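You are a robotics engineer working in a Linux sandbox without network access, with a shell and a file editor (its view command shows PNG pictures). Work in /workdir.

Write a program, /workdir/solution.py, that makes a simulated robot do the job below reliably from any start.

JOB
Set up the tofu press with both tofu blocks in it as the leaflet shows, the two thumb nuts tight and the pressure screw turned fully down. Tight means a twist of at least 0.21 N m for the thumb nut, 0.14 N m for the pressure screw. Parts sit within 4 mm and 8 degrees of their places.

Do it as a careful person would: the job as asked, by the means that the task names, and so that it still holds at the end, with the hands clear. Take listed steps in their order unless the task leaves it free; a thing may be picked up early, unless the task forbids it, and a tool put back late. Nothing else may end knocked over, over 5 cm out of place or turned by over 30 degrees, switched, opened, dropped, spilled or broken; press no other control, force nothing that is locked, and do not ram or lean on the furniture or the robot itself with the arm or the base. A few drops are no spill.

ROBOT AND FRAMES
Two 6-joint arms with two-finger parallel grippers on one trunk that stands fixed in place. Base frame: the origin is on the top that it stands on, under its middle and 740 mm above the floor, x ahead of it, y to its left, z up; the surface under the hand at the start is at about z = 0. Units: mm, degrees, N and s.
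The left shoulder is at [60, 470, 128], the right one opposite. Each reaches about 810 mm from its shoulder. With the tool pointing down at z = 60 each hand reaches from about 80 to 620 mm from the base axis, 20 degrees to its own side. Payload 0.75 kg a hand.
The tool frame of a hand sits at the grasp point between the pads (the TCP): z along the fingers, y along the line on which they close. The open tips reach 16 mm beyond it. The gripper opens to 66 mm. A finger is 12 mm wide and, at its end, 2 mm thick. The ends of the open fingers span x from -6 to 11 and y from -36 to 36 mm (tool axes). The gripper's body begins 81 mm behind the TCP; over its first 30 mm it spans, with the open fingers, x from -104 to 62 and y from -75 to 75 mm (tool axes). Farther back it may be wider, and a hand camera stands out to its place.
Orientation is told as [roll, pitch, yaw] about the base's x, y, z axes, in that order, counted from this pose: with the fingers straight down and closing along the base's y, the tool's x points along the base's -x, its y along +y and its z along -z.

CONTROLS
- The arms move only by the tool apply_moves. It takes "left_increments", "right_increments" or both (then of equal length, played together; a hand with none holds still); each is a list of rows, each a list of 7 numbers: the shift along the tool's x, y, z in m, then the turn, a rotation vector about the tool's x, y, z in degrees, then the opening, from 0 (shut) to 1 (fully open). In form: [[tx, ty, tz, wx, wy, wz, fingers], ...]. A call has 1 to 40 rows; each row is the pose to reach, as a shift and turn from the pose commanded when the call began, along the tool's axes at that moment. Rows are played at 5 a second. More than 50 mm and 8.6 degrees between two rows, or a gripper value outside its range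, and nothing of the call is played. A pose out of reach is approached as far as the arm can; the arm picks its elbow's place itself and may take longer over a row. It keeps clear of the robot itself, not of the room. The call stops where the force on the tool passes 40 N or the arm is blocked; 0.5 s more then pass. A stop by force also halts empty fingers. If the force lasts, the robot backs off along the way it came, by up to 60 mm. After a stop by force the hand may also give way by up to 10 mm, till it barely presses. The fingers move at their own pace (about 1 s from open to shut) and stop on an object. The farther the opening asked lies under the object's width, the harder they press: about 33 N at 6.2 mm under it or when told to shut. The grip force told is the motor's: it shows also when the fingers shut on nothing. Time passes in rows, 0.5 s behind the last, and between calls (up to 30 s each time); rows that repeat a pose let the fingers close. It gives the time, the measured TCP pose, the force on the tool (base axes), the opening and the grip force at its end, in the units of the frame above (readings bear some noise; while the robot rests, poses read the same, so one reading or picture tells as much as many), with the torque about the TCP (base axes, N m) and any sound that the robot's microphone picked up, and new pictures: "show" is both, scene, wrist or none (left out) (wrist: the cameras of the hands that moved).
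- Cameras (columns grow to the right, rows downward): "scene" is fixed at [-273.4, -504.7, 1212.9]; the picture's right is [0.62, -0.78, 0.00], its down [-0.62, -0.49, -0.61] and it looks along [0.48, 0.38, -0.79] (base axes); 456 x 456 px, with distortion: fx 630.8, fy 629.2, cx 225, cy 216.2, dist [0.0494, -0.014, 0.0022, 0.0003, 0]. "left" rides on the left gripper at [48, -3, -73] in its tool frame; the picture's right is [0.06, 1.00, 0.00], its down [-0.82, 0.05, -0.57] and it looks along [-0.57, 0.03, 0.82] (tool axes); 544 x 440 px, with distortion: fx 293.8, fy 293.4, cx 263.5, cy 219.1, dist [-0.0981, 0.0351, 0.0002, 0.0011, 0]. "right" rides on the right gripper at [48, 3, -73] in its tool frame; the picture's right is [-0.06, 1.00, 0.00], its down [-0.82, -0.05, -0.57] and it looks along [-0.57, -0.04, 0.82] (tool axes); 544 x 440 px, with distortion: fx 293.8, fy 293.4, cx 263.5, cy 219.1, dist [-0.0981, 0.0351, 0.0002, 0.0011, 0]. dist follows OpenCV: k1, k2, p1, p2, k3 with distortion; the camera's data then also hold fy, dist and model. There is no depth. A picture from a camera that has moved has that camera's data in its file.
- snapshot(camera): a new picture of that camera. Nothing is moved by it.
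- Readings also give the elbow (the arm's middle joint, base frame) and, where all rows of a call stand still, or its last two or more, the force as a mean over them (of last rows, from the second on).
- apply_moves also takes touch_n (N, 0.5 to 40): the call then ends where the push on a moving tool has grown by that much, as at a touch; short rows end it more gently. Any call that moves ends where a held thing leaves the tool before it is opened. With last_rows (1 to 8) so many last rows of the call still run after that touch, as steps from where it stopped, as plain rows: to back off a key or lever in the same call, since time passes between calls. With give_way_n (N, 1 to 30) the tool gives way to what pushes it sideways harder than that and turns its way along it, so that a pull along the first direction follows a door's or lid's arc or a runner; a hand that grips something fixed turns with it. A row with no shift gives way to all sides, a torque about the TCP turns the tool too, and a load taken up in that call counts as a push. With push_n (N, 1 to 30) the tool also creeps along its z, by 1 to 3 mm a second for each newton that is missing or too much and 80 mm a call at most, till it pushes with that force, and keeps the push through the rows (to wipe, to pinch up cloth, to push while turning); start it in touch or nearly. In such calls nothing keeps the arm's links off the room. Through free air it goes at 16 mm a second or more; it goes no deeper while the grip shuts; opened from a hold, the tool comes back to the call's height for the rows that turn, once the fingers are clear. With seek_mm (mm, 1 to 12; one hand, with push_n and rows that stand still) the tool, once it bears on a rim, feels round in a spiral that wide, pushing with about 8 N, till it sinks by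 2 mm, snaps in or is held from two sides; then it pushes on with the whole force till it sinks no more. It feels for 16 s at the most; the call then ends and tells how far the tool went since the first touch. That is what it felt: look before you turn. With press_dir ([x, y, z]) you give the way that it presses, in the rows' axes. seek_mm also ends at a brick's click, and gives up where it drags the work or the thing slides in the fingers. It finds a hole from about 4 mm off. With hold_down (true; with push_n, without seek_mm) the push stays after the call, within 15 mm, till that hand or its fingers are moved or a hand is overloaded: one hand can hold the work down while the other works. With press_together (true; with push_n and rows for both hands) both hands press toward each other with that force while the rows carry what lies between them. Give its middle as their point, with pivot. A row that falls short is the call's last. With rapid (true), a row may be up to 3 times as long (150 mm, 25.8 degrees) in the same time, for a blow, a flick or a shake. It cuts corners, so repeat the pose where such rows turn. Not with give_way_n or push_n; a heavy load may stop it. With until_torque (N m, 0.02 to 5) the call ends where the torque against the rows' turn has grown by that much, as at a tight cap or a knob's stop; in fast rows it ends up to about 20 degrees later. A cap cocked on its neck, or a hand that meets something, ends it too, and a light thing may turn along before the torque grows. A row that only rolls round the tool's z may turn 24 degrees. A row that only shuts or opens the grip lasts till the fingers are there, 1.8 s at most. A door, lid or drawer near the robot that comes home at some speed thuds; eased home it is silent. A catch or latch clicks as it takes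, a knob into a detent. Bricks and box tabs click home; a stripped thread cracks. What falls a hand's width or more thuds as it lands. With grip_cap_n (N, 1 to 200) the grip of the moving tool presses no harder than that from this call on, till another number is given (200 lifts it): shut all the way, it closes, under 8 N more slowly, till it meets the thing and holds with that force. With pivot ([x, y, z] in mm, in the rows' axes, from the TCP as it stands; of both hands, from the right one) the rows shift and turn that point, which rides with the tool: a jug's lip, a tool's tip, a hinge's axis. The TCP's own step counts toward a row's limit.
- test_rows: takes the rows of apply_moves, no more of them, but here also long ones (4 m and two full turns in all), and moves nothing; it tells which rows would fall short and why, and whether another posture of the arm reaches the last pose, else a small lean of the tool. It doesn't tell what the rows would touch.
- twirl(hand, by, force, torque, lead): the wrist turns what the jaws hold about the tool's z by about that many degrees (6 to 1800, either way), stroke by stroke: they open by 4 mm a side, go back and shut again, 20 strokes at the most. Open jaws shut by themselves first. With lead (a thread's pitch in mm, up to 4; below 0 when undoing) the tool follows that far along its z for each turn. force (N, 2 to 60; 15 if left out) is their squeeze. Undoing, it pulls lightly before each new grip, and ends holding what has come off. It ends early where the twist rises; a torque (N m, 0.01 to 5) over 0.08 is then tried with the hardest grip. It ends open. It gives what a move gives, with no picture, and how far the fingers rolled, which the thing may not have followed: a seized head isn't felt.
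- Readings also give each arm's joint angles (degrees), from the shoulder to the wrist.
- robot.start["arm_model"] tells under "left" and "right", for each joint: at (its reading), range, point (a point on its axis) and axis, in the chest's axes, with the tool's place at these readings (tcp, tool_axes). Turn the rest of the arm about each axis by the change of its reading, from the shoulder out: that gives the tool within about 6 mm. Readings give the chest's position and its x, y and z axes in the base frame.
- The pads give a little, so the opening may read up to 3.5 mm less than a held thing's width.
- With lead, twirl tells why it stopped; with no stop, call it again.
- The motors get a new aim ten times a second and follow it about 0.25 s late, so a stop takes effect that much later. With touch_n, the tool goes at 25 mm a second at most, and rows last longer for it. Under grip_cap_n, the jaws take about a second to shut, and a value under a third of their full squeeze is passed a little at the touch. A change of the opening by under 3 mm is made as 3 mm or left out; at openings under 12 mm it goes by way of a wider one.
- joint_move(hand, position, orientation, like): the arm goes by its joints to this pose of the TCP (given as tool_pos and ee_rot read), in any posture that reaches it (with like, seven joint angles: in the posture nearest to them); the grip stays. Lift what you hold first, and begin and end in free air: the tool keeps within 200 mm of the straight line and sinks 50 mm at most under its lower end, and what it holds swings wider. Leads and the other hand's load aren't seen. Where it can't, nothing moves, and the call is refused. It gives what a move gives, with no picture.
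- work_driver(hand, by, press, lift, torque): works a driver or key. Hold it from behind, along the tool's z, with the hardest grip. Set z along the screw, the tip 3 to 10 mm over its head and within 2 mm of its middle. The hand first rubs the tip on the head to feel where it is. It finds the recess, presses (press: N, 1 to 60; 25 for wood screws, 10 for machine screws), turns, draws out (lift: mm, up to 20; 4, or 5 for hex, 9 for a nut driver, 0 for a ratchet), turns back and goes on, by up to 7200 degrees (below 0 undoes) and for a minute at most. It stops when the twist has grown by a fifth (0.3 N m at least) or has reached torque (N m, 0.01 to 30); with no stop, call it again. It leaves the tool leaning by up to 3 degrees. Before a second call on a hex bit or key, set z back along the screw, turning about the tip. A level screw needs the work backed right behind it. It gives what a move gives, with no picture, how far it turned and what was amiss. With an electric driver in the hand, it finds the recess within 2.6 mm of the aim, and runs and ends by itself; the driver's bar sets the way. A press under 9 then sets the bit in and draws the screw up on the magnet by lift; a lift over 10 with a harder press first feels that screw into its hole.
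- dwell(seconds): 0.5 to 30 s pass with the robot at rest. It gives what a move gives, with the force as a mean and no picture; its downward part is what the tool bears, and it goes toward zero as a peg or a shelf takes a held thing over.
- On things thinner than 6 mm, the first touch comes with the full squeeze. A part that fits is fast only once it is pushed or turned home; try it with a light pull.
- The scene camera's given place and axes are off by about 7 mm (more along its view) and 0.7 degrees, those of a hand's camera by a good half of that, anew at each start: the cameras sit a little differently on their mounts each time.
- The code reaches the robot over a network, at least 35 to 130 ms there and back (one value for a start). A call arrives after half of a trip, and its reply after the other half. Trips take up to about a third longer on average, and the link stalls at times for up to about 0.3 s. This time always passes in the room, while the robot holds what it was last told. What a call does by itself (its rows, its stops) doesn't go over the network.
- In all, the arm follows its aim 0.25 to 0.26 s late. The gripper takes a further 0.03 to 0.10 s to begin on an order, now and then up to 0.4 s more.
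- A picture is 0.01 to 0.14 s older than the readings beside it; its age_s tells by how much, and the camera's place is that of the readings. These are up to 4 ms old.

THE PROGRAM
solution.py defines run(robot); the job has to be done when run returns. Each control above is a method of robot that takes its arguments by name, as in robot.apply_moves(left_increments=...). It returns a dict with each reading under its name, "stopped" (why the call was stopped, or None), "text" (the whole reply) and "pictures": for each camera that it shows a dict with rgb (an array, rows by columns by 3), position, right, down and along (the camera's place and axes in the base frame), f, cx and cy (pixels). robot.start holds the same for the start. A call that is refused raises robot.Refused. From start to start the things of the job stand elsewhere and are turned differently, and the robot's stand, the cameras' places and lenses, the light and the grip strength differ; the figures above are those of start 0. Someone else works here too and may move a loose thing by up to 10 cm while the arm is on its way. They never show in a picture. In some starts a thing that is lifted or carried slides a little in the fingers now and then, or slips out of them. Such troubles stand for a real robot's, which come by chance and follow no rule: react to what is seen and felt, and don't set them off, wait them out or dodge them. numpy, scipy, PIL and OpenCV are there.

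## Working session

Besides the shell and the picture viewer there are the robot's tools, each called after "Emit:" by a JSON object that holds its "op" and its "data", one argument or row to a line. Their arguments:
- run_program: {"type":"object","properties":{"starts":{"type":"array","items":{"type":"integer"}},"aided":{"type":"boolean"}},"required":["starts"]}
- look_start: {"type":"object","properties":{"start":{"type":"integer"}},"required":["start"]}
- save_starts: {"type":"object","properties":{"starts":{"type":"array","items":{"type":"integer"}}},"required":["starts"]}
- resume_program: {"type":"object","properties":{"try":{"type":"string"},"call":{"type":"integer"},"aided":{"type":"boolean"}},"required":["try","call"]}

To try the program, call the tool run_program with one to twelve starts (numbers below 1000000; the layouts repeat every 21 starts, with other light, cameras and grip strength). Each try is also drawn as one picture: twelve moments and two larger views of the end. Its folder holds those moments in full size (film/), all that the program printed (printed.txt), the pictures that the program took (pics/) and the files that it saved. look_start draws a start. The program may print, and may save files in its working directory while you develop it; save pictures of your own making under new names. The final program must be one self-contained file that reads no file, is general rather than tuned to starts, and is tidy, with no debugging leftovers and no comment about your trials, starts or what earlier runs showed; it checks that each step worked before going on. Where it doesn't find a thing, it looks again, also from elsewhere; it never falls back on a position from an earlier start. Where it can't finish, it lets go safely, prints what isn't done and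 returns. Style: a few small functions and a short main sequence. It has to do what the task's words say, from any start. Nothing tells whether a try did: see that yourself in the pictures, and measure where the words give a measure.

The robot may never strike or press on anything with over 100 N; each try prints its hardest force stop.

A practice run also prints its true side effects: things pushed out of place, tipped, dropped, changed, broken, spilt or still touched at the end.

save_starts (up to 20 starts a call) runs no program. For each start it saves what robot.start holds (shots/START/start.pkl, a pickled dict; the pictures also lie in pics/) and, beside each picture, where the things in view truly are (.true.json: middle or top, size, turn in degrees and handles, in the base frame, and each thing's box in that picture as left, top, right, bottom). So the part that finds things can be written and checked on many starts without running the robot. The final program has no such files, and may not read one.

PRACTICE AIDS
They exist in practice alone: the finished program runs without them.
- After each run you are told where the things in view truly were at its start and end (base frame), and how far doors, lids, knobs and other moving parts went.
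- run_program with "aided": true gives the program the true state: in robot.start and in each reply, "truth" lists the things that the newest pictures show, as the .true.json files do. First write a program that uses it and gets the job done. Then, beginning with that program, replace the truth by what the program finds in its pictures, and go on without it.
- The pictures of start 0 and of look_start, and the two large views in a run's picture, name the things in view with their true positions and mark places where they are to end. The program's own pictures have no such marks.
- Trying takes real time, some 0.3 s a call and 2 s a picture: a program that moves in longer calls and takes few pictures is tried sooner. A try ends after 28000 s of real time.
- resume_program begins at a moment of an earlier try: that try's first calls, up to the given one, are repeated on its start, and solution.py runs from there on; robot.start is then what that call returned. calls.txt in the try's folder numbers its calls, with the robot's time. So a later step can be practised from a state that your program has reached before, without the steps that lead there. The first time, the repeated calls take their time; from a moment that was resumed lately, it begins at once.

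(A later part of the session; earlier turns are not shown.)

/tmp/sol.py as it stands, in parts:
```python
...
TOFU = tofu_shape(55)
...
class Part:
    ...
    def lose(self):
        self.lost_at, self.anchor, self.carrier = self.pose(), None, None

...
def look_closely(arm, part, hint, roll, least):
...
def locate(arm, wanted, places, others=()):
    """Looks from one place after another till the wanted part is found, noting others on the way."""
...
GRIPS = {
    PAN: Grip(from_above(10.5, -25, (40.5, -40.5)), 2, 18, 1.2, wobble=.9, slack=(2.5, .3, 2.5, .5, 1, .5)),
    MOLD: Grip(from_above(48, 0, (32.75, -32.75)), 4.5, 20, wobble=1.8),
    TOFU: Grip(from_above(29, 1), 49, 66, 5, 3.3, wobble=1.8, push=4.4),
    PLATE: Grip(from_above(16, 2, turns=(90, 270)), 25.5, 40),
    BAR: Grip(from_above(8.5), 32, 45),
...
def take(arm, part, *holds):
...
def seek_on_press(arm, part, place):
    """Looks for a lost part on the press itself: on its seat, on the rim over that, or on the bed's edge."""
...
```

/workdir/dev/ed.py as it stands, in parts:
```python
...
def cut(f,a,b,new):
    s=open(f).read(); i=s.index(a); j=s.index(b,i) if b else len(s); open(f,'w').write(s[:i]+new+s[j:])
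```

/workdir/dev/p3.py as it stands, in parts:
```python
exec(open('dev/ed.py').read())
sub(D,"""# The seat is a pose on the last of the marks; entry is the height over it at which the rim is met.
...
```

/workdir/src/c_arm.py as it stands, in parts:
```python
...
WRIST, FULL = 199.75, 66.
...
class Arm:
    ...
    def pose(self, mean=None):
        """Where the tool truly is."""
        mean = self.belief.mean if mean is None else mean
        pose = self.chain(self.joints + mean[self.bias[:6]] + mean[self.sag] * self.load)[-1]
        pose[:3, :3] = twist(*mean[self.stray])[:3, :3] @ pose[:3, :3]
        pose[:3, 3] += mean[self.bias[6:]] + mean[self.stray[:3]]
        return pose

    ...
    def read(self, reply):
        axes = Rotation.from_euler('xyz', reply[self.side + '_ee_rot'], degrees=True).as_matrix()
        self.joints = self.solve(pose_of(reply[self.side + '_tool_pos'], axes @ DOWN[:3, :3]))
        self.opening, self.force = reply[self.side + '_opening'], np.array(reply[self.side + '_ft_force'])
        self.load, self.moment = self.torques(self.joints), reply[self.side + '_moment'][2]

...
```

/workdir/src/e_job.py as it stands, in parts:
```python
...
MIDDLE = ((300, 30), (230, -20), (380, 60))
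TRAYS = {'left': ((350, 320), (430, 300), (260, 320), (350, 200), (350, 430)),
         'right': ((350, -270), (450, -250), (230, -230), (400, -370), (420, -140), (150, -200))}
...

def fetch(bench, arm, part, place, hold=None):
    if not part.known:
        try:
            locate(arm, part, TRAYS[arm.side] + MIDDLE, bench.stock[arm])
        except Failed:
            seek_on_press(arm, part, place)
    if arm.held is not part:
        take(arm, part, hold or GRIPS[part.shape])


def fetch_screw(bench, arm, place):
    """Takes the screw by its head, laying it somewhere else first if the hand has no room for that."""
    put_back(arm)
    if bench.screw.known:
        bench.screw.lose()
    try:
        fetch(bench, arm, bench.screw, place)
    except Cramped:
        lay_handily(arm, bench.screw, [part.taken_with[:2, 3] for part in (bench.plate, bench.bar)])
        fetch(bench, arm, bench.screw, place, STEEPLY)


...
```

```bash
cd /workdir; grep -n "def fingers" -A8 src/c_arm.py; python3 - <<'E'
exec(open('dev/ed.py').read())
cut(J,"def fetch(bench","def fetch_screw",'''def seek(bench, arm, part, place):
    if not part.known:
        try:
            locate(arm, part, TRAYS[arm.side] + MIDDLE, bench.stock[arm])
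        except Failed:
            seek_on_press(arm, part, place)


def fetch(bench, arm, part, place, hold=None):
    if arm.held is part:
        return
    seek(bench, arm, part, place)
    if part.shape is TOFU and part.pose()[2, 3] < 15:  # from afar, its long side can be taken for its short one
        part.lose()
        arm.grip = FULL
        look_closely(arm, part, part.lost_at[:2, 3], 0, .66)
        seek(bench, arm, part, place)
    take(arm, part, hold or GRIPS[part.shape])


''')
E
grep -n "def seek" -A24 src/e_job.py; grep -n "lost_at" src/*.py; LOUD=0 dev/build.sh 5; cat dev/hooks.py | head -80
```

```text
222:    def fingers(self, opening, **options):
223-        self.grip = float(np.clip(opening, 0, FULL))
224-        self.play(np.zeros((2, 6)), self.command, 'left the tool', **options)
103:def seek(bench, arm, part, place):
104-    if not part.known:
105-        try:
106-            locate(arm, part, TRAYS[arm.side] + MIDDLE, bench.stock[arm])
107-        except Failed:
108-            seek_on_press(arm, part, place)
109-
110-
111-def fetch(bench, arm, part, place, hold=None):
112-    if arm.held is part:
113-        return
114-    seek(bench, arm, part, place)
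115-    if part.shape is TOFU and part.pose()[2, 3] < 15:  # from afar, its long side can be taken for its short one
116-        part.lose()
117-        arm.grip = FULL
118-        look_closely(arm, part, part.lost_at[:2, 3], 0, .66)
119-        seek(bench, arm, part, place)
120-    take(arm, part, hold or GRIPS[part.shape])
121-
122-
123-def fetch_screw(bench, arm, place):
124-    """Takes the screw by its head, laying it somewhere else first if the hand has no room for that."""
125-    put_back(arm)
126-    if bench.screw.known:
127-        bench.screw.lose()
src/b_vision.py:210:        self.lost_at, self.taken_with, self.missed_with = None, None, []
src/b_vision.py:224:        self.lost_at, self.anchor, self.carrier = self.pose(), None, None
src/d_skills.py:95:    if part.shape is BASE and part.lost_at is not None and (inv(part.lost_at) @ find.pose)[0, 0] < 0:
src/d_skills.py:114:    places = places if wanted.lost_at is None else [wanted.lost_at[:2, 3], *places]
src/d_skills.py:458:    if part.known or part.lost_at is None or norm((part.lost_at - seated(place))[:2, 3]) > 40:
src/e_job.py:118:        look_closely(arm, part, part.lost_at[:2, 3], 0, .66)

# ================= development hooks
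import pickle, traceback, time, os
np.set_printoptions(precision=1,suppress=True,linewidth=200)
exec(open('/workdir/dev/viz.py').read())
class Proxy:
    def __init__(s,r): s.r=r; s.n=0; s.start=r.start; s.Refused=r.Refused; s.truth=[]; s.out=open('trace.txt','w')
    def __getattr__(s,k):
        f=getattr(s.r,k)
        def g(**kw):
            s.n+=1; rep=f(**kw); s.truth=rep.get('truth') or s.truth
            if k=='snapshot': s.pic=rep['pictures'][kw['camera']]
            elif k=='test_rows': T('test',rep['text'][:400])
            else:
                h=kw.get('hand') or ('left' if 'left_increments' in kw else 'right')
                extra=[l for l in rep['text'].split('\n') if not l.startswith(('t:','stops so','left_','right_','chest','left joints','right joints'))]
                T(k[:5],h[0],np.array(rep[h+'_tool_pos']),'F',np.array(rep[h+'_ft_force']),'M',rep[h+'_moment'][2],'op',rep[h+'_opening'],rep[h+'_grasp_force'],{a:b for a,b in kw.items() if 'incr' not in a and a!='hand'} or '',*extra)
            return rep
        return g
PX=None
def T(*a): _print(PX.n,*a,file=PX.out,flush=True)
_print=print
def print(*a):
    T('>>',*a)
    if LOUD: _print(PX.n,*a)
Q=[]
_polish=View.polish; _fit=View.fit
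def polish(*a): r=_polish(*a); Q.append('r%.2f'%r[0]); return r
def fit(*a): r=_fit(*a); Q.append('s%.2f/%d'%(r[3],len(a[1][0]))); return r
View.polish=polish; View.fit=fit
_observe=observe
def observe(arm,view,part):
    Q.clear(); b4=part.local(); ok=_observe(arm,view,part)
    if ok or Q!=['r0.18']*2: T('   obs',part.name,ok,*Q,'shift',between(b4,part.local()),'at',part.pose()[:3,3])
    return ok
_lower=lower
def lower(arm,place,h,*a):
    r=_lower(arm,place,h,*a); T('>> lowered',arm.held.name,h,(arm.held.pose()-seated(place))[:3,3],between(arm.held.pose(),seated(place))[3:]); return r
_offset=offset
def offset(arm,part,place,*a):
    r=_offset(arm,part,place,*a); T('>> off',part.name,r); return r
_regrip=regrip
_strain=strain
def strain(arm,f): r=_strain(arm,f); T('>> strain',round(r,2)); return r
def regrip(arm,part,place,*a):
    r=_regrip(arm,part,place,*a); T('>> regrip',(part.pose()-seated(place))[:3,3]); return r
_posts=posts_of
def posts_of(b): r=_posts(b); T('   posts',r.ravel()); return r
_glide=Arm.glide
def glide(s,goal,point=ORIGIN,way=-UP,**k):
    r=_glide(s,goal,point,way,**k); T('   glide',r,apply(goal,point)-apply(s.pose(),point),between(s.pose(),goal)[3:]); return r
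Arm.glide=glide
_search=search
def search(arm,view,shape,*a):
    r=_search(arm,view,shape,*a); T('   search',[k for k,v in globals().items() if v is shape][0],round(r[0],2),r[1][:3,3]); return r
_look=Arm.look; LAST=[]
def flush():
    while LAST:
        arm,view,n,pic,truth=LAST.pop(); pickle.dump(dict(n=n,pic=pic,truth=truth,side=arm.side,cam=arm.camera(),tcp=arm.pose(),mount=arm.mount,opening=arm.opening,parts=[(p.name,p.pose(),isinstance(p.carrier,Arm)) for p in arm.belief.parts if p.known]),open('l%04d.pkl'%n,'wb')); cv2.imwrite('v%04d.jpg'%n,draw(arm,view,arm.belief.parts,1.5),[1,85])
def look(s):
    flush(); v=_look(s); T('   bias',s.belief.mean[s.bias],s.belief.mean[s.sag][3:5]); LAST.append((s,v,PX.n,PX.pic,PX.truth)); return v
Arm.look=look
_play=Arm.play
def play(s,*a,**k): flush(); return _play(s,*a,**k)
Arm.play=play
NAMES='BASE PAN MOLD TOFU PLATE BAR WASHER NUT SCREW HOLDER'.split()
def save(b,k):
    st={'n':PX.n,'k':k,'working':b.working and b.working.side,'mean':b.left.belief.mean,'spread':b.left.belief.spread,
        'arms':[{a:v for a,v in vars(x).items() if a not in('robot','belief','held','hold')} for x in(b.left,b.right)],
        'parts':[{a:((getattr(v,'side',None) or b.left.belief.parts.index(v)+1) if a=='carrier' and v else v) for a,v in vars(p).items() if a not in('belief','shape')} for p in b.left.belief.parts]}
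    try: pickle.dump(st,open('ck%d.pkl'%k,'wb'))
    except Exception as e: _print('ck',e)
def load(path):
    st=pickle.load(open(path,'rb')); PX.start=pickle.load(open('/workdir/shots/0/start.pkl','rb')); b=Bench(PX); B=b.left.belief
    B.mean,B.spread=st['mean'],st['spread']
    if 'sag' not in st['arms'][0]:
        for d,x in zip(st['arms'],(b.left,b.right)): d['sag']=B.add([.01,.01,.01,1,1,.01]); d['index']=np.r_[d['index'],d['sag']]; d['load']=x.torques(d['joints'])
    for x,d in zip((b.left,b.right),st['arms']): vars(x).update(d)
    for p,d in zip(B.parts,st['parts']):
        vars(p).update(d)
```

Emit:
{"op": "run_program", "data": {
  "starts": [4005,9,3,4001,4002,4003,4004,4006,4008,4013,4015,4018],
  "aided": true
}}

```text
start 4005: the program ran to its end; ended at 281 s after 216 calls; force stops 0; side effects: none; picture: runs/075_start4005/film.png
truly, at the start (base frame, mm): tofu press base middle [312.0, 59.0, 71.0], turned -17.0 degrees; drip pan middle [221.0, 310.0, 14.0], turned -90.0 degrees; tofu mold middle [337.0, 274.0, 35.0], turned 89.0 degrees; tofu block middle [419.0, 355.0, 24.0], turned -90.0 degrees; tofu block middle [419.0, 265.0, 24.0], turned -90.0 degrees; pressing plate middle [213.0, -300.0, 19.0], turned -90.0 degrees; cross bar middle [283.0, -300.0, 12.0], turned -90.0 degrees; nylon washer middle [381.0, -230.0, 15.0], turned -90.0 degrees; nylon washer middle [381.0, -290.0, 15.0], turned -90.0 degrees; thumb nut middle [445.0, -211.0, 12.0], turned -116.0 degrees; thumb nut middle [442.0, -383.0, 12.0], turned 92.0 degrees; pressure screw middle [166.0, -201.0, 24.0], turned 143.0 degrees; beige prep tray middle [316.0, -300.0, 15.0], turned -90.0 degrees; blue prep tray middle [316.0, 300.0, 6.0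], turned -90.0 degrees; tofu press leaflet middle [586.0, 0.0, 133.0], turned -90.0 degrees
truly, at the end (base frame, mm): tofu press base middle [244.0, -14.0, 71.0], turned -2.0 degrees; drip pan middle [243.0, -15.0, 32.0], turned -2.0 degrees; tofu mold middle [243.0, -15.0, 57.0], turned 178.0 degrees; tofu block middle [216.0, -13.0, 54.0], turned -2.0 degrees; tofu block middle [269.0, -14.0, 54.0], turned 178.0 degrees; pressing plate middle [213.0, -300.0, 19.0], turned -90.0 degrees; cross bar middle [283.0, -300.0, 12.0], turned -90.0 degrees; nylon washer middle [381.0, -230.0, 15.0], turned -90.0 degrees; nylon washer middle [381.0, -290.0, 15.0], turned -90.0 degrees; thumb nut middle [442.0, -383.0, 12.0], turned 92.0 degrees; pressure screw middle [166.0, -201.0, 24.0], turned 143.0 degrees; beige prep tray middle [316.0, -300.0, 15.0], turned -90.0 degrees; tofu press leaflet middle [586.0, 0.0, 133.0], turned -90.0 degrees; blue prep tray middle [316.0, 300.0, 6.0], turned -90.0 degrees
last step 4 second tofu block calls 216

start 9: the program ran to its end; ended at 304 s after 216 calls; force stops 0; side effects: none; picture: runs/075_start9/film.png
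truly, at the start (base frame, mm): tofu press base middle [309.0, -8.0, 71.0], turned -119.0 degrees; drip pan middle [245.0, 270.0, 14.0], turned -89.0 degrees; tofu mold middle [348.0, 271.0, 35.0], turned -89.0 degrees; tofu block middle [442.0, 335.0, 24.0], turned 55.0 degrees; tofu block middle [401.0, 173.0, 24.0], turned -88.0 degrees; pressing plate middle [261.0, -335.0, 19.0], turned -88.0 degrees; cross bar middle [331.0, -332.0, 12.0], turned -88.0 degrees; nylon washer middle [426.0, -259.0, 15.0], turned -88.0 degrees; nylon washer middle [428.0, -319.0, 15.0], turned -88.0 degrees; thumb nut middle [479.0, -257.0, 12.0], turned -88.0 degrees; thumb nut middle [488.0, -367.0, 12.0], turned 164.0 degrees; pressure screw middle [268.0, -249.0, 18.0], turned -70.0 degrees; beige prep tray middle [364.0, -331.0, 15.0], turned -88.0 degrees; blue prep tray middle [340.0, 261.0, 6.0], turned -89.0 degrees; tofu press leaflet middle [642.0, -2.0, 133.0], turned -91.0 degrees
truly, at the end (base frame, mm): tofu press base middle [231.0, -12.0, 71.0], turned 180.0 degrees; drip pan middle [231.0, -13.0, 32.0], turned 0.0 degrees; tofu mold middle [232.0, -13.0, 57.0], turned 0.0 degrees; tofu block middle [205.0, -13.0, 54.0], turned 179.0 degrees; tofu block middle [259.0, -13.0, 54.0], turned 179.0 degrees; pressing plate middle [261.0, -335.0, 19.0], turned -88.0 degrees; cross bar middle [331.0, -332.0, 12.0], turned -88.0 degrees; nylon washer middle [426.0, -259.0, 15.0], turned -88.0 degrees; nylon washer middle [428.0, -319.0, 15.0], turned -88.0 degrees; thumb nut middle [479.0, -257.0, 12.0], turned -88.0 degrees; thumb nut middle [488.0, -367.0, 12.0], turned 164.0 degrees; pressure screw middle [268.0, -249.0, 18.0], turned -70.0 degrees; beige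 prep tray middle [364.0, -331.0, 15.0], turned -88.0 degrees; blue prep tray middle [340.0, 261.0, 6.0], turned -89.0 degrees; tofu press leaflet middle [642.0, -2.0, 133.0], turned -91.0 degrees
last step 4 second tofu block calls 216

start 3: the program ran to its end; ended at 329 s after 224 calls; force stops 0; side effects: none; picture: runs/075_start3/film.png
truly, at the start (base frame, mm): tofu press base middle [328.0, 19.0, 71.0], turned 115.0 degrees; drip pan middle [268.0, 310.0, 14.0], turned 89.0 degrees; tofu mold middle [374.0, 310.0, 35.0], turned -90.0 degrees; tofu block middle [469.0, 355.0, 24.0], turned -90.0 degrees; tofu block middle [438.0, 216.0, 24.0], turned -90.0 degrees; pressing plate middle [257.0, -286.0, 19.0], turned -93.0 degrees; cross bar middle [327.0, -290.0, 12.0], turned -93.0 degrees; nylon washer middle [429.0, -225.0, 15.0], turned -93.0 degrees; nylon washer middle [426.0, -285.0, 15.0], turned -93.0 degrees; thumb nut middle [497.0, -213.0, 12.0], turned 131.0 degrees; thumb nut middle [483.0, -382.0, 12.0], turned -6.0 degrees; pressure screw middle [517.0, -275.0, 20.0], turned -176.0 degrees; blue prep tray middle [366.0, 300.0, 6.0], turned -90.0 degrees; beige prep tray middle [360.0, -292.0, 15.0], turned -93.0 degrees; tofu press leaflet middle [648.0, -24.0, 133.0], turned -90.0 degrees
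truly, at the end (base frame, mm): tofu press base middle [238.0, -10.0, 71.0], turned 175.0 degrees; drip pan middle [237.0, -10.0, 32.0], turned 175.0 degrees; tofu mold middle [238.0, -10.0, 57.0], turned -5.0 degrees; tofu block middle [213.0, -7.0, 54.0], turned -6.0 degrees; tofu block middle [264.0, -13.0, 54.0], turned 175.0 degrees; pressing plate middle [257.0, -286.0, 19.0], turned -93.0 degrees; cross bar middle [327.0, -290.0, 12.0], turned -93.0 degrees; nylon washer middle [429.0, -225.0, 15.0], turned -93.0 degrees; nylon washer middle [426.0, -285.0, 15.0], turned -93.0 degrees; thumb nut middle [497.0, -213.0, 12.0], turned 131.0 degrees; thumb nut middle [483.0, -382.0, 12.0], turned -6.0 degrees; pressure screw middle [517.0, -275.0, 20.0], turned -176.0 degrees; beige prep tray middle [360.0, -292.0, 15.0], turned -93.0 degrees; blue prep tray middle [366.0, 300.0, 6.0], turned -90.0 degrees; tofu press leaflet middle [648.0, -24.0, 133.0], turned -90.0 degrees
last step 4 second tofu block calls 224

start 4001: the program ran to its end; ended at 300 s after 214 calls; force stops 0; side effects: none; picture: runs/075_start4001/film.png
truly, at the start (base frame, mm): tofu press base middle [341.0, -15.0, 71.0], turned -40.0 degrees; drip pan middle [261.0, 309.0, 14.0], turned -94.0 degrees; tofu mold middle [364.0, 302.0, 35.0], turned -94.0 degrees; tofu block middle [481.0, 349.0, 24.0], turned 179.0 degrees; tofu block middle [455.0, 250.0, 24.0], turned -94.0 degrees; pressing plate middle [263.0, -300.0, 19.0], turned -90.0 degrees; cross bar middle [343.0, -293.0, 12.0], turned -88.0 degrees; nylon washer middle [431.0, -230.0, 15.0], turned -90.0 degrees; nylon washer middle [431.0, -290.0, 15.0], turned -90.0 degrees; thumb nut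 middle [230.0, -392.0, 12.0], turned -138.0 degrees; thumb nut middle [494.0, -400.0, 12.0], turned -51.0 degrees; pressure screw middle [404.0, -358.0, 33.0], turned -124.0 degrees; beige prep tray middle [366.0, -300.0, 15.0], turned -90.0 degrees; blue prep tray middle [355.0, 292.0, 6.0], turned -94.0 degrees; tofu press leaflet middle [643.0, -32.0, 133.0], turned -89.0 degrees
truly, at the end (base frame, mm): tofu press base middle [233.0, -20.0, 71.0], turned 0.0 degrees; drip pan middle [233.0, -21.0, 32.0], turned 0.0 degrees; tofu mold middle [233.0, -20.0, 57.0], turned 0.0 degrees; tofu block middle [208.0, -20.0, 54.0], turned -180.0 degrees; tofu block middle [259.0, -19.0, 54.0], turned -179.0 degrees; pressing plate middle [263.0, -300.0, 19.0], turned -90.0 degrees; cross bar middle [343.0, -293.0, 12.0], turned -88.0 degrees; nylon washer middle [431.0, -230.0, 15.0], turned -90.0 degrees; nylon washer middle [431.0, -290.0, 15.0], turned -90.0 degrees; thumb nut middle [230.0, -392.0, 12.0], turned -138.0 degrees; thumb nut middle [494.0, -400.0, 12.0], turned -51.0 degrees; pressure screw middle [404.0, -358.0, 33.0], turned -124.0 degrees; beige prep tray middle [366.0, -300.0, 15.0], turned -90.0 degrees; blue prep tray middle [355.0, 292.0, 6.0], turned -94.0 degrees; tofu press leaflet middle [643.0, -32.0, 133.0], turned -89.0 degrees
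last step 4 second tofu block calls 214

start 4002: the program ran to its end; ended at 335 s after 245 calls; force stops 0; side effects: none; picture: runs/075_start4002/film.png
truly, at the start (base frame, mm): tofu press base middle [315.0, 93.0, 71.0], turned -58.0 degrees; drip pan middle [261.0, 399.0, 14.0], turned -89.0 degrees; tofu mold middle [364.0, 401.0, 35.0], turned -89.0 degrees; tofu block middle [471.0, 412.0, 24.0], turned -53.0 degrees; tofu block middle [395.0, 306.0, 24.0], turned -87.0 degrees; pressing plate middle [259.0, -215.0, 19.0], turned -89.0 degrees; cross bar middle [329.0, -214.0, 12.0], turned -89.0 degrees; nylon washer middle [426.0, -143.0, 15.0], turned -89.0 degrees; nylon washer middle [426.0, -203.0, 15.0], turned -89.0 degrees; thumb nut middle [482.0, -166.0, 12.0], turned -27.0 degrees; thumb nut middle [484.0, -241.0, 12.0], turned -36.0 degrees; pressure screw middle [483.0, -95.0, 24.0], turned 172.0 degrees; beige prep tray middle [362.0, -214.0, 15.0], turned -89.0 degrees; blue prep tray middle [356.0, 391.0, 6.0], turned -89.0 degrees; tofu press leaflet middle [641.0, 139.0, 133.0], turned -90.0 degrees
truly, at the end (base frame, mm): tofu press base middle [223.0, -18.0, 71.0], turned -5.0 degrees; drip pan middle [224.0, -18.0, 32.0], turned 175.0 degrees; tofu mold middle [224.0, -17.0, 57.0], turned -5.0 degrees; tofu block middle [249.0, -19.0, 54.0], turned 175.0 degrees; tofu block middle [198.0, -14.0, 54.0], turned -5.0 degrees; pressing plate middle [259.0, -215.0, 19.0], turned -89.0 degrees; cross bar middle [329.0, -214.0, 12.0], turned -89.0 degrees; nylon washer middle [426.0, -143.0, 15.0], turned -89.0 degrees; thumb nut middle [482.0, -166.0, 12.0], turned -27.0 degrees; thumb nut middle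 [484.0, -241.0, 12.0], turned -36.0 degrees; pressure screw middle [483.0, -95.0, 24.0], turned 172.0 degrees; beige prep tray middle [362.0, -214.0, 15.0], turned -89.0 degrees; tofu press leaflet middle [641.0, 139.0, 133.0], turned -90.0 degrees; blue prep tray middle [356.0, 391.0, 6.0], turned -89.0 degrees
last step 4 second tofu block calls 245

start 4003: the program ran to its end; ended at 312 s after 233 calls; force stops 0; side effects: none; picture: runs/075_start4003/film.png
truly, at the start (base frame, mm): tofu press base middle [251.0, -7.0, 71.0], turned 46.0 degrees; drip pan middle [200.0, 284.0, 14.0], turned -91.0 degrees; tofu mold middle [303.0, 283.0, 35.0], turned -91.0 degrees; tofu block middle [399.0, 326.0, 24.0], turned -91.0 degrees; tofu block middle [408.0, 247.0, 24.0], turned 50.0 degrees; pressing plate middle [213.0, -300.0, 19.0], turned -90.0 degrees; cross bar middle [283.0, -300.0, 12.0], turned -90.0 degrees; nylon washer middle [381.0, -230.0, 15.0], turned -90.0 degrees; nylon washer middle [381.0, -290.0, 15.0], turned -90.0 degrees; thumb nut middle [430.0, -211.0, 12.0], turned 94.0 degrees; thumb nut middle [433.0, -383.0, 12.0], turned 66.0 degrees; pressure screw middle [113.0, -168.0, 20.0], turned 159.0 degrees; beige prep tray middle [316.0, -300.0, 15.0], turned -90.0 degrees; blue prep tray middle [295.0, 273.0, 6.0], turned -91.0 degrees; tofu press leaflet middle [586.0, 0.0, 133.0], turned -90.0 degrees
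truly, at the end (base frame, mm): tofu press base middle [234.0, -11.0, 71.0], turned -2.0 degrees; drip pan middle [234.0, -12.0, 32.0], turned -2.0 degrees; tofu mold middle [234.0, -12.0, 57.0], turned -2.0 degrees; tofu block middle [208.0, -10.0, 54.0], turned -2.0 degrees; tofu block middle [260.0, -12.0, 54.0], turned -2.0 degrees; pressing plate middle [213.0, -300.0, 19.0], turned -90.0 degrees; cross bar middle [283.0, -300.0, 12.0], turned -90.0 degrees; nylon washer middle [381.0, -230.0, 15.0], turned -90.0 degrees; nylon washer middle [381.0, -290.0, 15.0], turned -90.0 degrees; thumb nut middle [430.0, -211.0, 12.0], turned 94.0 degrees; thumb nut middle [433.0, -383.0, 12.0], turned 66.0 degrees; pressure screw middle [113.0, -168.0, 20.0], turned 159.0 degrees; beige prep tray middle [316.0, -300.0, 15.0], turned -90.0 degrees; blue prep tray middle [295.0, 273.0, 6.0], turned -91.0 degrees; tofu press leaflet middle [586.0, 0.0, 133.0], turned -90.0 degrees
last step 4 second tofu block calls 233

start 4004: the program ran to its end; ended at 310 s after 216 calls; force stops 0; side effects: none; picture: runs/075_start4004/film.png
truly, at the start (base frame, mm): tofu press base middle [311.0, 70.0, 71.0], turned 7.0 degrees; drip pan middle [263.0, 312.0, 14.0], turned -92.0 degrees; tofu mold middle [366.0, 309.0, 35.0], turned -92.0 degrees; tofu block middle [462.0, 350.0, 24.0], turned -92.0 degrees; tofu block middle [466.0, 226.0, 24.0], turned 82.0 degrees; pressing plate middle [255.0, -335.0, 19.0], turned -104.0 degrees; cross bar middle [325.0, -300.0, 12.0], turned -87.0 degrees; nylon washer middle [419.0, -225.0, 15.0], turned -87.0 degrees; nylon washer middle [422.0, -284.0, 15.0], turned -87.0 degrees; thumb nut middle [375.0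, -302.0, 12.0], turned 105.0 degrees; thumb nut middle [475.0, -282.0, 12.0], turned -87.0 degrees; pressure screw middle [271.0, -232.0, 18.0], turned -49.0 degrees; blue prep tray middle [357.0, 299.0, 6.0], turned -92.0 degrees; beige prep tray middle [358.0, -298.0, 15.0], turned -87.0 degrees; tofu press leaflet middle [640.0, -7.0, 133.0], turned -91.0 degrees
truly, at the end (base frame, mm): tofu press base middle [233.0, -16.0, 71.0], turned -1.0 degrees; drip pan middle [233.0, -17.0, 32.0], turned -1.0 degrees; tofu mold middle [232.0, -15.0, 57.0], turned -2.0 degrees; tofu block middle [205.0, -14.0, 54.0], turned -2.0 degrees; tofu block middle [257.0, -15.0, 54.0], turned -2.0 degrees; pressing plate middle [255.0, -335.0, 19.0], turned -104.0 degrees; cross bar middle [325.0, -300.0, 12.0], turned -87.0 degrees; nylon washer middle [419.0, -225.0, 15.0], turned -87.0 degrees; nylon washer middle [422.0, -284.0, 15.0], turned -87.0 degrees; thumb nut middle [375.0, -302.0, 12.0], turned 105.0 degrees; thumb nut middle [475.0, -282.0, 12.0], turned -87.0 degrees; pressure screw middle [271.0, -232.0, 18.0], turned -49.0 degrees; beige prep tray middle [358.0, -298.0, 15.0], turned -87.0 degrees; blue prep tray middle [357.0, 299.0, 6.0], turned -92.0 degrees; tofu press leaflet middle [640.0, -7.0, 133.0], turned -91.0 degrees
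last step 4 second tofu block calls 216

start 4006: the program ran to its end; ended at 302 s after 215 calls; force stops 0; side effects: none; picture: runs/075_start4006/film.png
truly, at the start (base frame, mm): tofu press base middle [324.0, 73.0, 71.0], turned -172.0 degrees; drip pan middle [264.0, 332.0, 14.0], turned -91.0 degrees; tofu mold middle [367.0, 330.0, 35.0], turned -91.0 degrees; tofu block middle [462.0, 373.0, 24.0], turned -91.0 degrees; tofu block middle [461.0, 283.0, 24.0], turned -91.0 degrees; pressing plate middle [263.0, -250.0, 19.0], turned -90.0 degrees; cross bar middle [333.0, -250.0, 12.0], turned -90.0 degrees; nylon washer middle [431.0, -180.0, 15.0], turned -90.0 degrees; nylon washer middle [431.0, -240.0, 15.0], turned -90.0 degrees; thumb nut middle [484.0, -180.0, 12.0], turned -90.0 degrees; thumb nut middle [236.0, -153.0, 12.0], turned -98.0 degrees; pressure screw middle [457.0, -379.0, 24.0], turned -96.0 degrees; blue prep tray middle [358.0, 320.0, 6.0], turned -91.0 degrees; beige prep tray middle [366.0, -250.0, 15.0], turned -90.0 degrees; tofu press leaflet middle [642.0, 64.0, 133.0], turned -89.0 degrees; napkin middle [322.0, 564.0, 17.0], its own corners [[263.0, 627.0, 1.0], [244.0, 487.0, 1.0], [401.0, 498.0, 1.0], [384.0, 644.0, 1.0]], 25% lying open
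truly, at the end (base frame, mm): tofu press base middle [242.0, -8.0, 71.0], turned 178.0 degrees; drip pan middle [241.0, -9.0, 32.0], turned -2.0 degrees; tofu mold middle [241.0, -9.0, 57.0], turned -1.0 degrees; tofu block middle [267.0, -9.0, 54.0], turned 178.0 degrees; tofu block middle [214.0, -8.0, 54.0], turned -1.0 degrees; pressing plate middle [263.0, -250.0, 19.0], turned -90.0 degrees; cross bar middle [333.0, -250.0, 12.0], turned -90.0 degrees; thumb nut middle [484.0, -180.0, 12.0], turned -90.0 degrees; thumb nut middle [236.0, -153.0, 12.0], turned -98.0 degrees; pressure screw middle [457.0, -379.0, 24.0], turned -96.0 degrees; beige prep tray middle [366.0, -250.0, 15.0], turned -90.0 degrees; blue prep tray middle [358.0, 320.0, 6.0], turned -91.0 degrees; tofu press leaflet middle [642.0, 64.0, 133.0], turned -89.0 degrees
last step 4 second tofu block calls 215

start 4008: the program ran to its end; ended at 301 s after 225 calls; force stops 0; side effects: none; picture: runs/075_start4008/film.png
truly, at the start (base frame, mm): tofu press base middle [295.0, 59.0, 71.0], turned 158.0 degrees; drip pan middle [247.0, 314.0, 14.0], turned -90.0 degrees; tofu mold middle [350.0, 314.0, 35.0], turned -90.0 degrees; tofu block middle [448.0, 309.0, 24.0], turned 80.0 degrees; tofu block middle [440.0, 234.0, 24.0], turned -87.0 degrees; pressing plate middle [258.0, -300.0, 19.0], turned -92.0 degrees; cross bar middle [328.0, -303.0, 12.0], turned -92.0 degrees; nylon washer middle [428.0, -237.0, 15.0], turned -92.0 degrees; nylon washer middle [426.0, -296.0, 15.0], turned -92.0 degrees; thumb nut middle [379.0, -206.0, 12.0], turned -17.0 degrees; thumb nut middle [495.0, -395.0, 12.0], turned -29.0 degrees; pressure screw middle [473.0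, -316.0, 24.0], turned -122.0 degrees; beige prep tray middle [361.0, -304.0, 15.0], turned -92.0 degrees; blue prep tray middle [342.0, 304.0, 6.0], turned -90.0 degrees; tofu press leaflet middle [642.0, 17.0, 133.0], turned -89.0 degrees
truly, at the end (base frame, mm): tofu press base middle [234.0, -14.0, 71.0], turned 177.0 degrees; drip pan middle [234.0, -15.0, 32.0], turned -3.0 degrees; tofu mold middle [235.0, -14.0, 57.0], turned -3.0 degrees; tofu block middle [260.0, -16.0, 54.0], turned -3.0 degrees; tofu block middle [210.0, -13.0, 54.0], turned -3.0 degrees; pressing plate middle [258.0, -300.0, 19.0], turned -92.0 degrees; cross bar middle [328.0, -303.0, 12.0], turned -92.0 degrees; nylon washer middle [428.0, -237.0, 15.0], turned -92.0 degrees; nylon washer middle [426.0, -296.0, 15.0], turned -92.0 degrees; thumb nut middle [379.0, -206.0, 12.0], turned -17.0 degrees; thumb nut middle [495.0, -395.0, 12.0], turned -29.0 degrees; pressure screw middle [473.0, -316.0, 24.0], turned -122.0 degrees; beige prep tray middle [361.0, -304.0, 15.0], turned -92.0 degrees; blue prep tray middle [342.0, 304.0, 6.0], turned -90.0 degrees; tofu press leaflet middle [642.0, 17.0, 133.0], turned -89.0 degrees
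last step 4 second tofu block calls 225

start 4013: the program ran to its end; ended at 309 s after 223 calls; force stops 0; side effects: none; picture: runs/075_start4013/film.png
truly, at the start (base frame, mm): tofu press base middle [315.0, -2.0, 71.0], turned -175.0 degrees; drip pan middle [248.0, 300.0, 14.0], turned -82.0 degrees; tofu mold middle [360.0, 274.0, 35.0], turned 103.0 degrees; tofu block middle [419.0, 397.0, 24.0], turned 7.0 degrees; tofu block middle [450.0, 283.0, 24.0], turned -82.0 degrees; pressing plate middle [258.0, -239.0, 19.0], turned -93.0 degrees; cross bar middle [328.0, -243.0, 12.0], turned -93.0 degrees; nylon washer middle [429.0, -178.0, 15.0], turned -93.0 degrees; nylon washer middle [426.0, -237.0, 15.0], turned -93.0 degrees; thumb nut middle [417.0, -348.0, 12.0], turned -172.0 degrees; thumb nut middle [479.0, -240.0, 12.0], turned -93.0 degrees; pressure screw middle [472.0, -305.0, 24.0], turned -136.0 degrees; beige prep tray middle [361.0, -244.0, 15.0], turned -93.0 degrees; blue prep tray middle [343.0, 303.0, 6.0], turned -82.0 degrees; tofu press leaflet middle [650.0, 92.0, 133.0], turned -90.0 degrees
truly, at the end (base frame, mm): tofu press base middle [238.0, -19.0, 71.0], turned 178.0 degrees; drip pan middle [238.0, -19.0, 32.0], turned -2.0 degrees; tofu mold middle [238.0, -19.0, 57.0], turned 178.0 degrees; tofu block middle [213.0, -16.0, 54.0], turned -2.0 degrees; tofu block middle [264.0, -20.0, 54.0], turned 178.0 degrees; pressing plate middle [258.0, -239.0, 19.0], turned -93.0 degrees; cross bar middle [328.0, -243.0, 12.0], turned -93.0 degrees; nylon washer middle [429.0, -178.0, 15.0], turned -93.0 degrees; nylon washer middle [426.0, -237.0, 15.0], turned -93.0 degrees; thumb nut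 middle [417.0, -348.0, 12.0], turned -172.0 degrees; thumb nut middle [479.0, -240.0, 12.0], turned -93.0 degrees; pressure screw middle [472.0, -305.0, 24.0], turned -136.0 degrees; beige prep tray middle [361.0, -244.0, 15.0], turned -93.0 degrees; blue prep tray middle [343.0, 303.0, 6.0], turned -82.0 degrees; tofu press leaflet middle [650.0, 92.0, 133.0], turned -90.0 degrees
last step 4 second tofu block calls 223

start 4015: the program ran to its end; ended at 289 s after 212 calls; force stops 0; side effects: none; picture: runs/075_start4015/film.png
truly, at the start (base frame, mm): tofu press base middle [324.0, 9.0, 71.0], turned -61.0 degrees; drip pan middle [221.0, 310.0, 14.0], turned -90.0 degrees; tofu mold middle [324.0, 310.0, 35.0], turned -90.0 degrees; tofu block middle [419.0, 355.0, 24.0], turned -90.0 degrees; tofu block middle [418.0, 226.0, 24.0], turned -29.0 degrees; pressing plate middle [213.0, -300.0, 19.0], turned -90.0 degrees; cross bar middle [283.0, -300.0, 12.0], turned -90.0 degrees; nylon washer middle [381.0, -230.0, 15.0], turned -90.0 degrees; nylon washer middle [381.0, -290.0, 15.0], turned -90.0 degrees; thumb nut middle [341.0, -397.0, 12.0], turned 34.0 degrees; thumb nut middle [433.0, -253.0, 12.0], turned -44.0 degrees; pressure screw middle [437.0, -358.0, 24.0], turned 73.0 degrees; beige prep tray middle [316.0, -300.0, 15.0], turned -90.0 degrees; tofu press leaflet middle [587.0, 45.0, 133.0], turned -90.0 degrees; blue prep tray middle [316.0, 300.0, 6.0], turned -90.0 degrees
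truly, at the end (base frame, mm): tofu press base middle [238.0, -17.0, 71.0], turned -1.0 degrees; drip pan middle [237.0, -18.0, 32.0], turned -1.0 degrees; tofu mold middle [238.0, -18.0, 57.0], turned -2.0 degrees; tofu block middle [265.0, -18.0, 54.0], turned 178.0 degrees; tofu block middle [212.0, -18.0, 54.0], turned -1.0 degrees; pressing plate middle [213.0, -300.0, 19.0], turned -90.0 degrees; cross bar middle [283.0, -300.0, 12.0], turned -90.0 degrees; nylon washer middle [381.0, -230.0, 15.0], turned -90.0 degrees; nylon washer middle [381.0, -290.0, 15.0], turned -90.0 degrees; thumb nut middle [341.0, -397.0, 12.0], turned 34.0 degrees; thumb nut middle [433.0, -253.0, 12.0], turned -44.0 degrees; pressure screw middle [437.0, -358.0, 24.0], turned 73.0 degrees; beige prep tray middle [316.0, -300.0, 15.0], turned -90.0 degrees; tofu press leaflet middle [587.0, 45.0, 133.0], turned -90.0 degrees; blue prep tray middle [316.0, 300.0, 6.0], turned -90.0 degrees
last step 4 second tofu block calls 212

start 4018: the program ran to its end; ended at 300 s after 215 calls; force stops 0; side effects: none; picture: runs/075_start4018/film.png
truly, at the start (base frame, mm): tofu press base middle [382.0, 43.0, 71.0], turned -174.0 degrees; drip pan middle [247.0, 294.0, 14.0], turned -94.0 degrees; tofu mold middle [350.0, 287.0, 35.0], turned -94.0 degrees; tofu block middle [432.0, 325.0, 24.0], turned -103.0 degrees; tofu block middle [442.0, 236.0, 24.0], turned -94.0 degrees; pressing plate middle [256.0, -310.0, 19.0], turned -91.0 degrees; cross bar middle [326.0, -311.0, 12.0], turned -91.0 degrees; nylon washer middle [425.0, -243.0, 15.0], turned -91.0 degrees; nylon washer middle [424.0, -303.0, 15.0], turned -91.0 degrees; thumb nut middle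 [494.0, -380.0, 12.0], turned 142.0 degrees; thumb nut middle [279.0, -209.0, 12.0], turned -1.0 degrees; pressure screw middle [379.0, -248.0, 24.0], turned -3.0 degrees; beige prep tray middle [359.0, -312.0, 15.0], turned -91.0 degrees; blue prep tray middle [341.0, 278.0, 6.0], turned -94.0 degrees; tofu press leaflet middle [634.0, 133.0, 133.0], turned -93.0 degrees
truly, at the end (base frame, mm): tofu press base middle [249.0, -10.0, 71.0], turned 180.0 degrees; drip pan middle [248.0, -11.0, 32.0], turned 0.0 degrees; tofu mold middle [248.0, -10.0, 57.0], turned 0.0 degrees; tofu block middle [275.0, -9.0, 54.0], turned 180.0 degrees; tofu block middle [223.0, -11.0, 54.0], turned -1.0 degrees; pressing plate middle [256.0, -310.0, 19.0], turned -91.0 degrees; cross bar middle [326.0, -311.0, 12.0], turned -91.0 degrees; nylon washer middle [424.0, -303.0, 15.0], turned -91.0 degrees; thumb nut middle [494.0, -380.0, 12.0], turned 142.0 degrees; thumb nut middle [279.0, -209.0, 12.0], turned -1.0 degrees; pressure screw middle [379.0, -248.0, 24.0], turned -3.0 degrees; beige prep tray middle [359.0, -312.0, 15.0], turned -91.0 degrees; blue prep tray middle [341.0, 278.0, 6.0], turned -94.0 degrees; tofu press leaflet middle [634.0, 133.0, 133.0], turned -93.0 degrees
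last step 4 second tofu block calls 215
```

```bash
cd /workdir; for d in runs/075_start*; do echo "== $d"; grep -h ">>" $d/trace.txt | grep -v "lowered\|>> off\|regrip\|strain"; grep -h "search TOFU" $d/trace.txt | awk '{printf "%s:%s ", $1, $4}'; echo; done
```

```text
== runs/075_start3
0 >> == step 0 base
50 >> == step 1 drip pan
88 >> == step 2 mold
126 >> == step 3 first tofu block
175 >> == step 4 second tofu block
224 >> == end
52:0.89 52:0.88 128:0.86 128:0.86 130:0.8 132:0.81 177:0.85 179:0.91 
== runs/075_start4001
0 >> == step 0 base
51 >> == step 1 drip pan
91 >> == step 2 mold
128 >> == step 3 first tofu block
172 >> == step 4 second tofu block
214 >> == end
53:0.89 53:0.89 130:0.75 174:0.85 
== runs/075_start4002
0 >> == step 0 base
72 >> == step 1 drip pan
116 >> == step 2 mold
154 >> == step 3 first tofu block
197 >> == step 4 second tofu block
245 >> == end
74:0.93 74:0.84 156:0.85 199:0.83 201:0.77 203:0.76 
== runs/075_start4003
0 >> == step 0 base
68 >> == step 1 drip pan
107 >> == step 2 mold
144 >> == step 3 first tofu block
188 >> == step 4 second tofu block
233 >> == end
70:0.91 70:0.89 146:0.79 190:0.77 
== runs/075_start4004
0 >> == step 0 base
49 >> == step 1 drip pan
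88 >> == step 2 mold
126 >> == step 3 first tofu block
169 >> == step 4 second tofu block
216 >> == end
51:0.89 51:0.89 128:0.8 171:0.81 
== runs/075_start4005
0 >> == step 0 base
50 >> == step 1 drip pan
88 >> == step 2 mold
125 >> == step 3 first tofu block
172 >> == step 4 second tofu block
216 >> == end
52:0.92 52:0.88 127:0.83 174:0.83 
== runs/075_start4006
0 >> == step 0 base
51 >> == step 1 drip pan
89 >> == step 2 mold
126 >> == step 3 first tofu block
168 >> == step 4 second tofu block
215 >> == end
53:0.89 53:0.83 128:0.88 170:0.84 172:0.83 174:0.83 
== runs/075_start4008
0 >> == step 0 base
63 >> == step 1 drip pan
100 >> == step 2 mold
139 >> == step 3 first tofu block
183 >> == step 4 second tofu block
225 >> == end
65:0.91 65:0.9 141:0.86 185:0.83 
== runs/075_start4013
0 >> == step 0 base
47 >> == step 1 drip pan
56 >> drip pan: the drip pan is no longer there
98 >> == step 2 mold
135 >> == step 3 first tofu block
180 >> == step 4 second tofu block
223 >> == end
49:0.93 49:0.92 137:0.81 182:0.79 
== runs/075_start4015
0 >> == step 0 base
51 >> == step 1 drip pan
89 >> == step 2 mold
127 >> == step 3 first tofu block
170 >> == step 4 second tofu block
212 >> == end
53:0.89 53:0.83 129:0.77 172:0.75 
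== runs/075_start4018
0 >> == step 0 base
53 >> == step 1 drip pan
91 >> == step 2 mold
128 >> == step 3 first tofu block
172 >> == step 4 second tofu block
215 >> == end
55:0.92 55:0.87 130:0.82 174:0.76 
== runs/075_start9
0 >> == step 0 base
49 >> == step 1 drip pan
86 >> == step 2 mold
122 >> == step 3 first tofu block
166 >> == step 4 second tofu block
216 >> == end
51:0.9 51:0.67 124:0.84 168:0.85 170:0.85 172:0.85 
```

```bash
cd /workdir; for a in "4002 197 208" "4006 168 178" "9 166 176" "3 126 136" "3 175 184"; do set -- $a; echo "== $a"; awk -v a=$2 -v b=$3 '$1>=a && $1<=b' runs/075_start$1/trace.txt | grep -v bias | cut -c1-190; done
```

```text
== 4002 197 208
197    obs base 0.7259096377667701 r0.73 s0.89/216 r0.76 s0.88/216 shift [-0.   0.1 -0.   0.   0.  -0. ] at [236.  -17.1  -0.2]
197    obs mold 0.842003676938866 r0.84 s0.94/379 shift [-0. -0. -0. -0. -0. -0.] at [236.4 -16.2  26.6]
197    obs tofu block 0.7603486821727501 r0.76 s0.89/38 r0.76 s0.89/41 shift [ 0.  -0.1 -0.3 -0.  -0.  -0.1] at [210.4 -14.1  34.3]
197 >> off tofu block [ 0.  -0.1 -0.3 -0.  -0.  -0.1]
197 >> == step 4 second tofu block
198 apply l [307.1 345.  260.6] F [ 4.2 -2.2  2.2] M 0.04 op 65.6 0.1 
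199    search TOFU 0.83 [479.2 416.1   4.7]
200 apply l [453.  420.  117.7] F [0.8 0.  0.9] M 0.0 op 65.6 0.0 
201    search TOFU 0.77 [479.7 415.2   4.7]
201    obs tofu block 0.7704049112840168 r0.77 s1.00/66 shift [ 0.1  0.1  0.5 -0.  -0.1  0.5] at [479.5 415.2   5.3]
202 apply l [452.9 418.4 118.6] F [ 5.9 -1.1  0.1] M 0.01 op 65.6 0.1 
203    search TOFU 0.76 [479.9 414.9   4.8]
203    obs tofu block 0.750374287380811 r0.75 s0.97/66 shift [ 0.5  0.3  0.5 -0.  -0.  -1.3] at [479.4 415.1   5.3]
204 test every row is in reach
205 apply l [470.7 414.7 109.1] F [-6.1  2.5 -0.3] M -0.04 op 65.6 0.1 
206    obs tofu block 0.8207970172481655 r0.82 s1.00/66 shift [ 0.  -0.1  0.1  0.   0.   0. ] at [479.4 415.2   5.4]
207 apply l [472.6 415.1  76.6] F [0.8 0.  2.2] M -0.09 op 65.6 0.0 
208    obs tofu block 0.7989192366242538 r0.80 s1.00/66 shift [ 0.1 -0.   0.1  0.  -0.   0. ] at [479.4 415.3   5.5]
== 4006 168 178
168    obs base 0.7700165030064037 r0.77 s0.88/212 r0.77 s0.88/212 shift [-0.   0.1 -0.   0.   0.  -0. ] at [239.8 -10.3   0.4]
168    obs mold 0.8456452368557388 r0.85 s0.91/380 shift [ 0.  0.  0.  0.  0. -0.] at [239.2 -11.   27.3]
168    obs tofu block 0.8833314785201757 r0.88 s0.89/36 r0.82 s0.79/43 shift [ 0.6 -0.  -0.3  0.   0.   0.3] at [212.6 -10.4  35. ]
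168 >> off tofu block [ 0.6 -0.  -0.3  0.   0.   0.3]
168 >> == step 4 second tofu block
169 apply l [319.  339.5 260.5] F [ 3.9 -2.8  2.8] M -0.02 op 65.7 0.0 
170    search TOFU 0.84 [460.2 372.3   2.9]
171 apply l [445.3 378.1 115. ] F [0.1 0.5 2. ] M -0.08 op 65.7 0.0 
172    search TOFU 0.83 [458.8 373.    5. ]
172    obs tofu block 0.827586728315385 r0.83 s1.00/66 shift [0.1 0.1 0.6 0.  0.  0.6] at [458.6 373.1   5.5]
173 apply l [445.  377.  117.7] F [ 6.4 -1.2  0. ] M 0.06 op 65.7 0.0 
174    search TOFU 0.83 [458.6 372.5   5.1]
174    obs tofu block 0.8315790486863788 r0.83 s1.00/66 shift [ 0.4  0.3  0.5 -0.  -0.   1.8] at [458.3 373.    5.6]
175 test every row is in reach
176 apply l [464.2 370.4 110.3] F [-4.5  0.4 -0.6] M 0.04 op 65.7 0.0 
177    obs tofu block 0.8848985040700905 r0.88 s0.98/66 shift [-0.1  0.2  0.  -0.1 -0.1  0.1] at [458.2 372.8   5.6]
178 apply l [463.3 370.1  74.8] F [ 0.1 -0.2  2.2] M 0.07 op 65.7 0.0 
== 9 166 176
166    obs base 0.776519087772944 r0.78 s0.93/216 shift [ 0.  0. -0. -0. -0.  0.] at [232.9 -12.5  -0.1]
166    obs mold 0.8277958730552649 r0.83 s0.91/378 shift [-0.  0.  0.  0.  0. -0.] at [233.  -13.6  26.9]
166    obs tofu block 0.8498145221920897 r0.85 s0.94/35 shift [ 1.  -0.1 -0.3  0.   0.  -0. ] at [206.  -13.4  34.7]
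166 >> off tofu block [ 1.  -0.1 -0.3  0.   0.  -0. ]
166 >> == step 4 second tofu block
167 apply l [311.4 341.  260.6] F [ 4.  -2.9  1.4] M 0.06 op 66.0 0.1 
168    search TOFU 0.85 [403.  174.    3.5]
169 apply l [386.3 185.9 119.1] F [0.5 0.1 2. ] M -0.03 op 66.0 0.0 
170    search TOFU 0.85 [402.  173.2   4.2]
170    obs tofu block 0.8537163612723232 r0.85 s0.95/66 shift [-0.   0.2  0.3 -0.  -0.  -0.7] at [401.8 173.2   4.5]
171 apply l [386.  185.8 117.7] F [-4.7  4.2 -2.3] M -0.03 op 66.0 0.1 
172    search TOFU 0.85 [401.9 173.1   4.7]
172    obs tofu block 0.854578491301373 r0.85 s0.96/66 shift [ 0.1  0.2 -0.1  0.  -0.  -0.4] at [401.7 173.2   4.6]
173 test every row is in reach
174 apply l [401.3 168.9 110.8] F [-5.6  4.4 -1.8] M 0.04 op 66.0 0.1 
175    obs tofu block 0.8170616535291121 r0.82 s1.00/66 shift [ 0.1  0.1 -0.1 -0.1  0.   0.1] at [401.7 173.3   4.5]
176 apply l [400.2 170.9  75.7] F [ 0.7 -1.4  1.5] M 0.01 op 66.0 0.1 
== 3 126 136
126    obs base 0.695267801588339 r0.70 s0.81/226 r0.72 s0.88/207 shift [ 0.1 -0.1  0.   0.  -0.   0.1] at [234.8 -12.9   0.2]
126    obs mold 0.7581651539758727 r0.76 s0.87/296 r0.79 s0.94/271 shift [ 0.2  0.1  0.8  0.3 -0.1 -0.1] at [234.4 -12.9  27. ]
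126 >> off mold [ 0.2  0.1  0.8  0.3 -0.1 -0.1]
126 >> == step 3 first tofu block
127 apply l [315.9 338.2 259.8] F [ 3.7 -2.2  2. ] M 0.1 op 66.0 0.0 
128    search TOFU 0.86 [469.4 353.4   2.9]
128    search TOFU 0.86 [469.5 352.7   3.5]
129 apply l [452.3 362.5 117. ] F [ 0.7 -0.9  2.4] M 0.06 op 66.0 0.2 
130    search TOFU 0.8 [467.  352.9   4.7]
130    obs tofu block 0.8176784420043478 r0.82 s1.00/66 shift [ 0.4  0.5  1.1 -0.  -0.   1.1] at [466.6 353.3   5.8]
131 apply l [452.8 358.7 114.9] F [ 5.9 -2.1 -0.6] M 0.06 op 66.0 0.0 
132    search TOFU 0.81 [466.3 353.    5.3]
132    obs tofu block 0.812302446890785 r0.81 s1.00/66 shift [ 0.1 -0.1  0.2 -0.   0.   0.5] at [466.4 353.1   5.6]
133 test every row is in reach
134 apply l [471.2 351.7 109.5] F [-3.4  1.2 -0.4] M 0.07 op 66.0 0.1 
135    obs tofu block 0.8641477571887232 r0.86 s1.00/66 shift [-0.   0.1 -0.  -0.  -0.   0. ] at [466.3 353.    5.5]
136 apply l [470.3 351.7  75.2] F [ 0.8 -0.4  1.5] M -0.03 op 66.0 0.0 
== 3 175 184
175    obs base 0.7239109617495942 r0.72 s0.88/218 r0.70 s0.89/215 shift [-0.1 -0.1 -0.   0.   0.  -0. ] at [234.7 -13.    0.2]
175    obs mold 0.792772645609399 r0.79 s0.89/380 r0.79 s0.89/380 shift [ 0.1  0.   0.  -0.  -0.   0. ] at [234.  -13.   27.2]
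175    obs tofu block 0.8862501308190365 r0.89 s0.86/41 r0.87 s0.84/46 shift [-0.7 -0.7 -0.4  0.  -0.  -0.2] at [208.9 -10.   34.8]
175 >> off tofu block [-0.7 -0.7 -0.4  0.  -0.  -0.2]
175 >> == step 4 second tofu block
176 apply l [315.8 342.6 260.2] F [ 4.2 -2.7  2.7] M 0.07 op 65.6 0.1 
177    search TOFU 0.85 [437.3 212.9   3.8]
177    obs tofu block 0.8537808590267345 r0.85 s0.97/66 shift [0.2 0.4 0.4 0.  0.  0. ] at [436.9 213.    4.2]
178 apply l [421.8 221.6 115.1] F [ 0.9 -0.7  2.5] M -0.01 op 65.6 0.1 
179    search TOFU 0.91 [435.6 213.7   4.3]
179    obs tofu block 0.9102494416397875 r0.91 s1.00/66 shift [ 0.2  0.2  1.  -0.   0.   0.2] at [435.4 213.8   5.3]
180 test every row is in reach
181 apply l [439.3 212.2 106.5] F [-6.7  3.3 -0.8] M 0.08 op 65.6 0.1 
182    obs tofu block 0.9308610731108011 r0.93 s1.00/66 shift [ 0.  -0.1 -0.1 -0.  -0.   0.1] at [435.5 213.9   5.2]
183 apply l [438.1 210.1  75.2] F [ 1.7 -0.1  2.5] M 0.06 op 65.6 0.1 
184    obs tofu block 0.8810198093226755 r0.88 s0.98/66 shift [ 0.   0.1  0.  -0.   0.   0. ] at [435.4 213.9   5.2]
```

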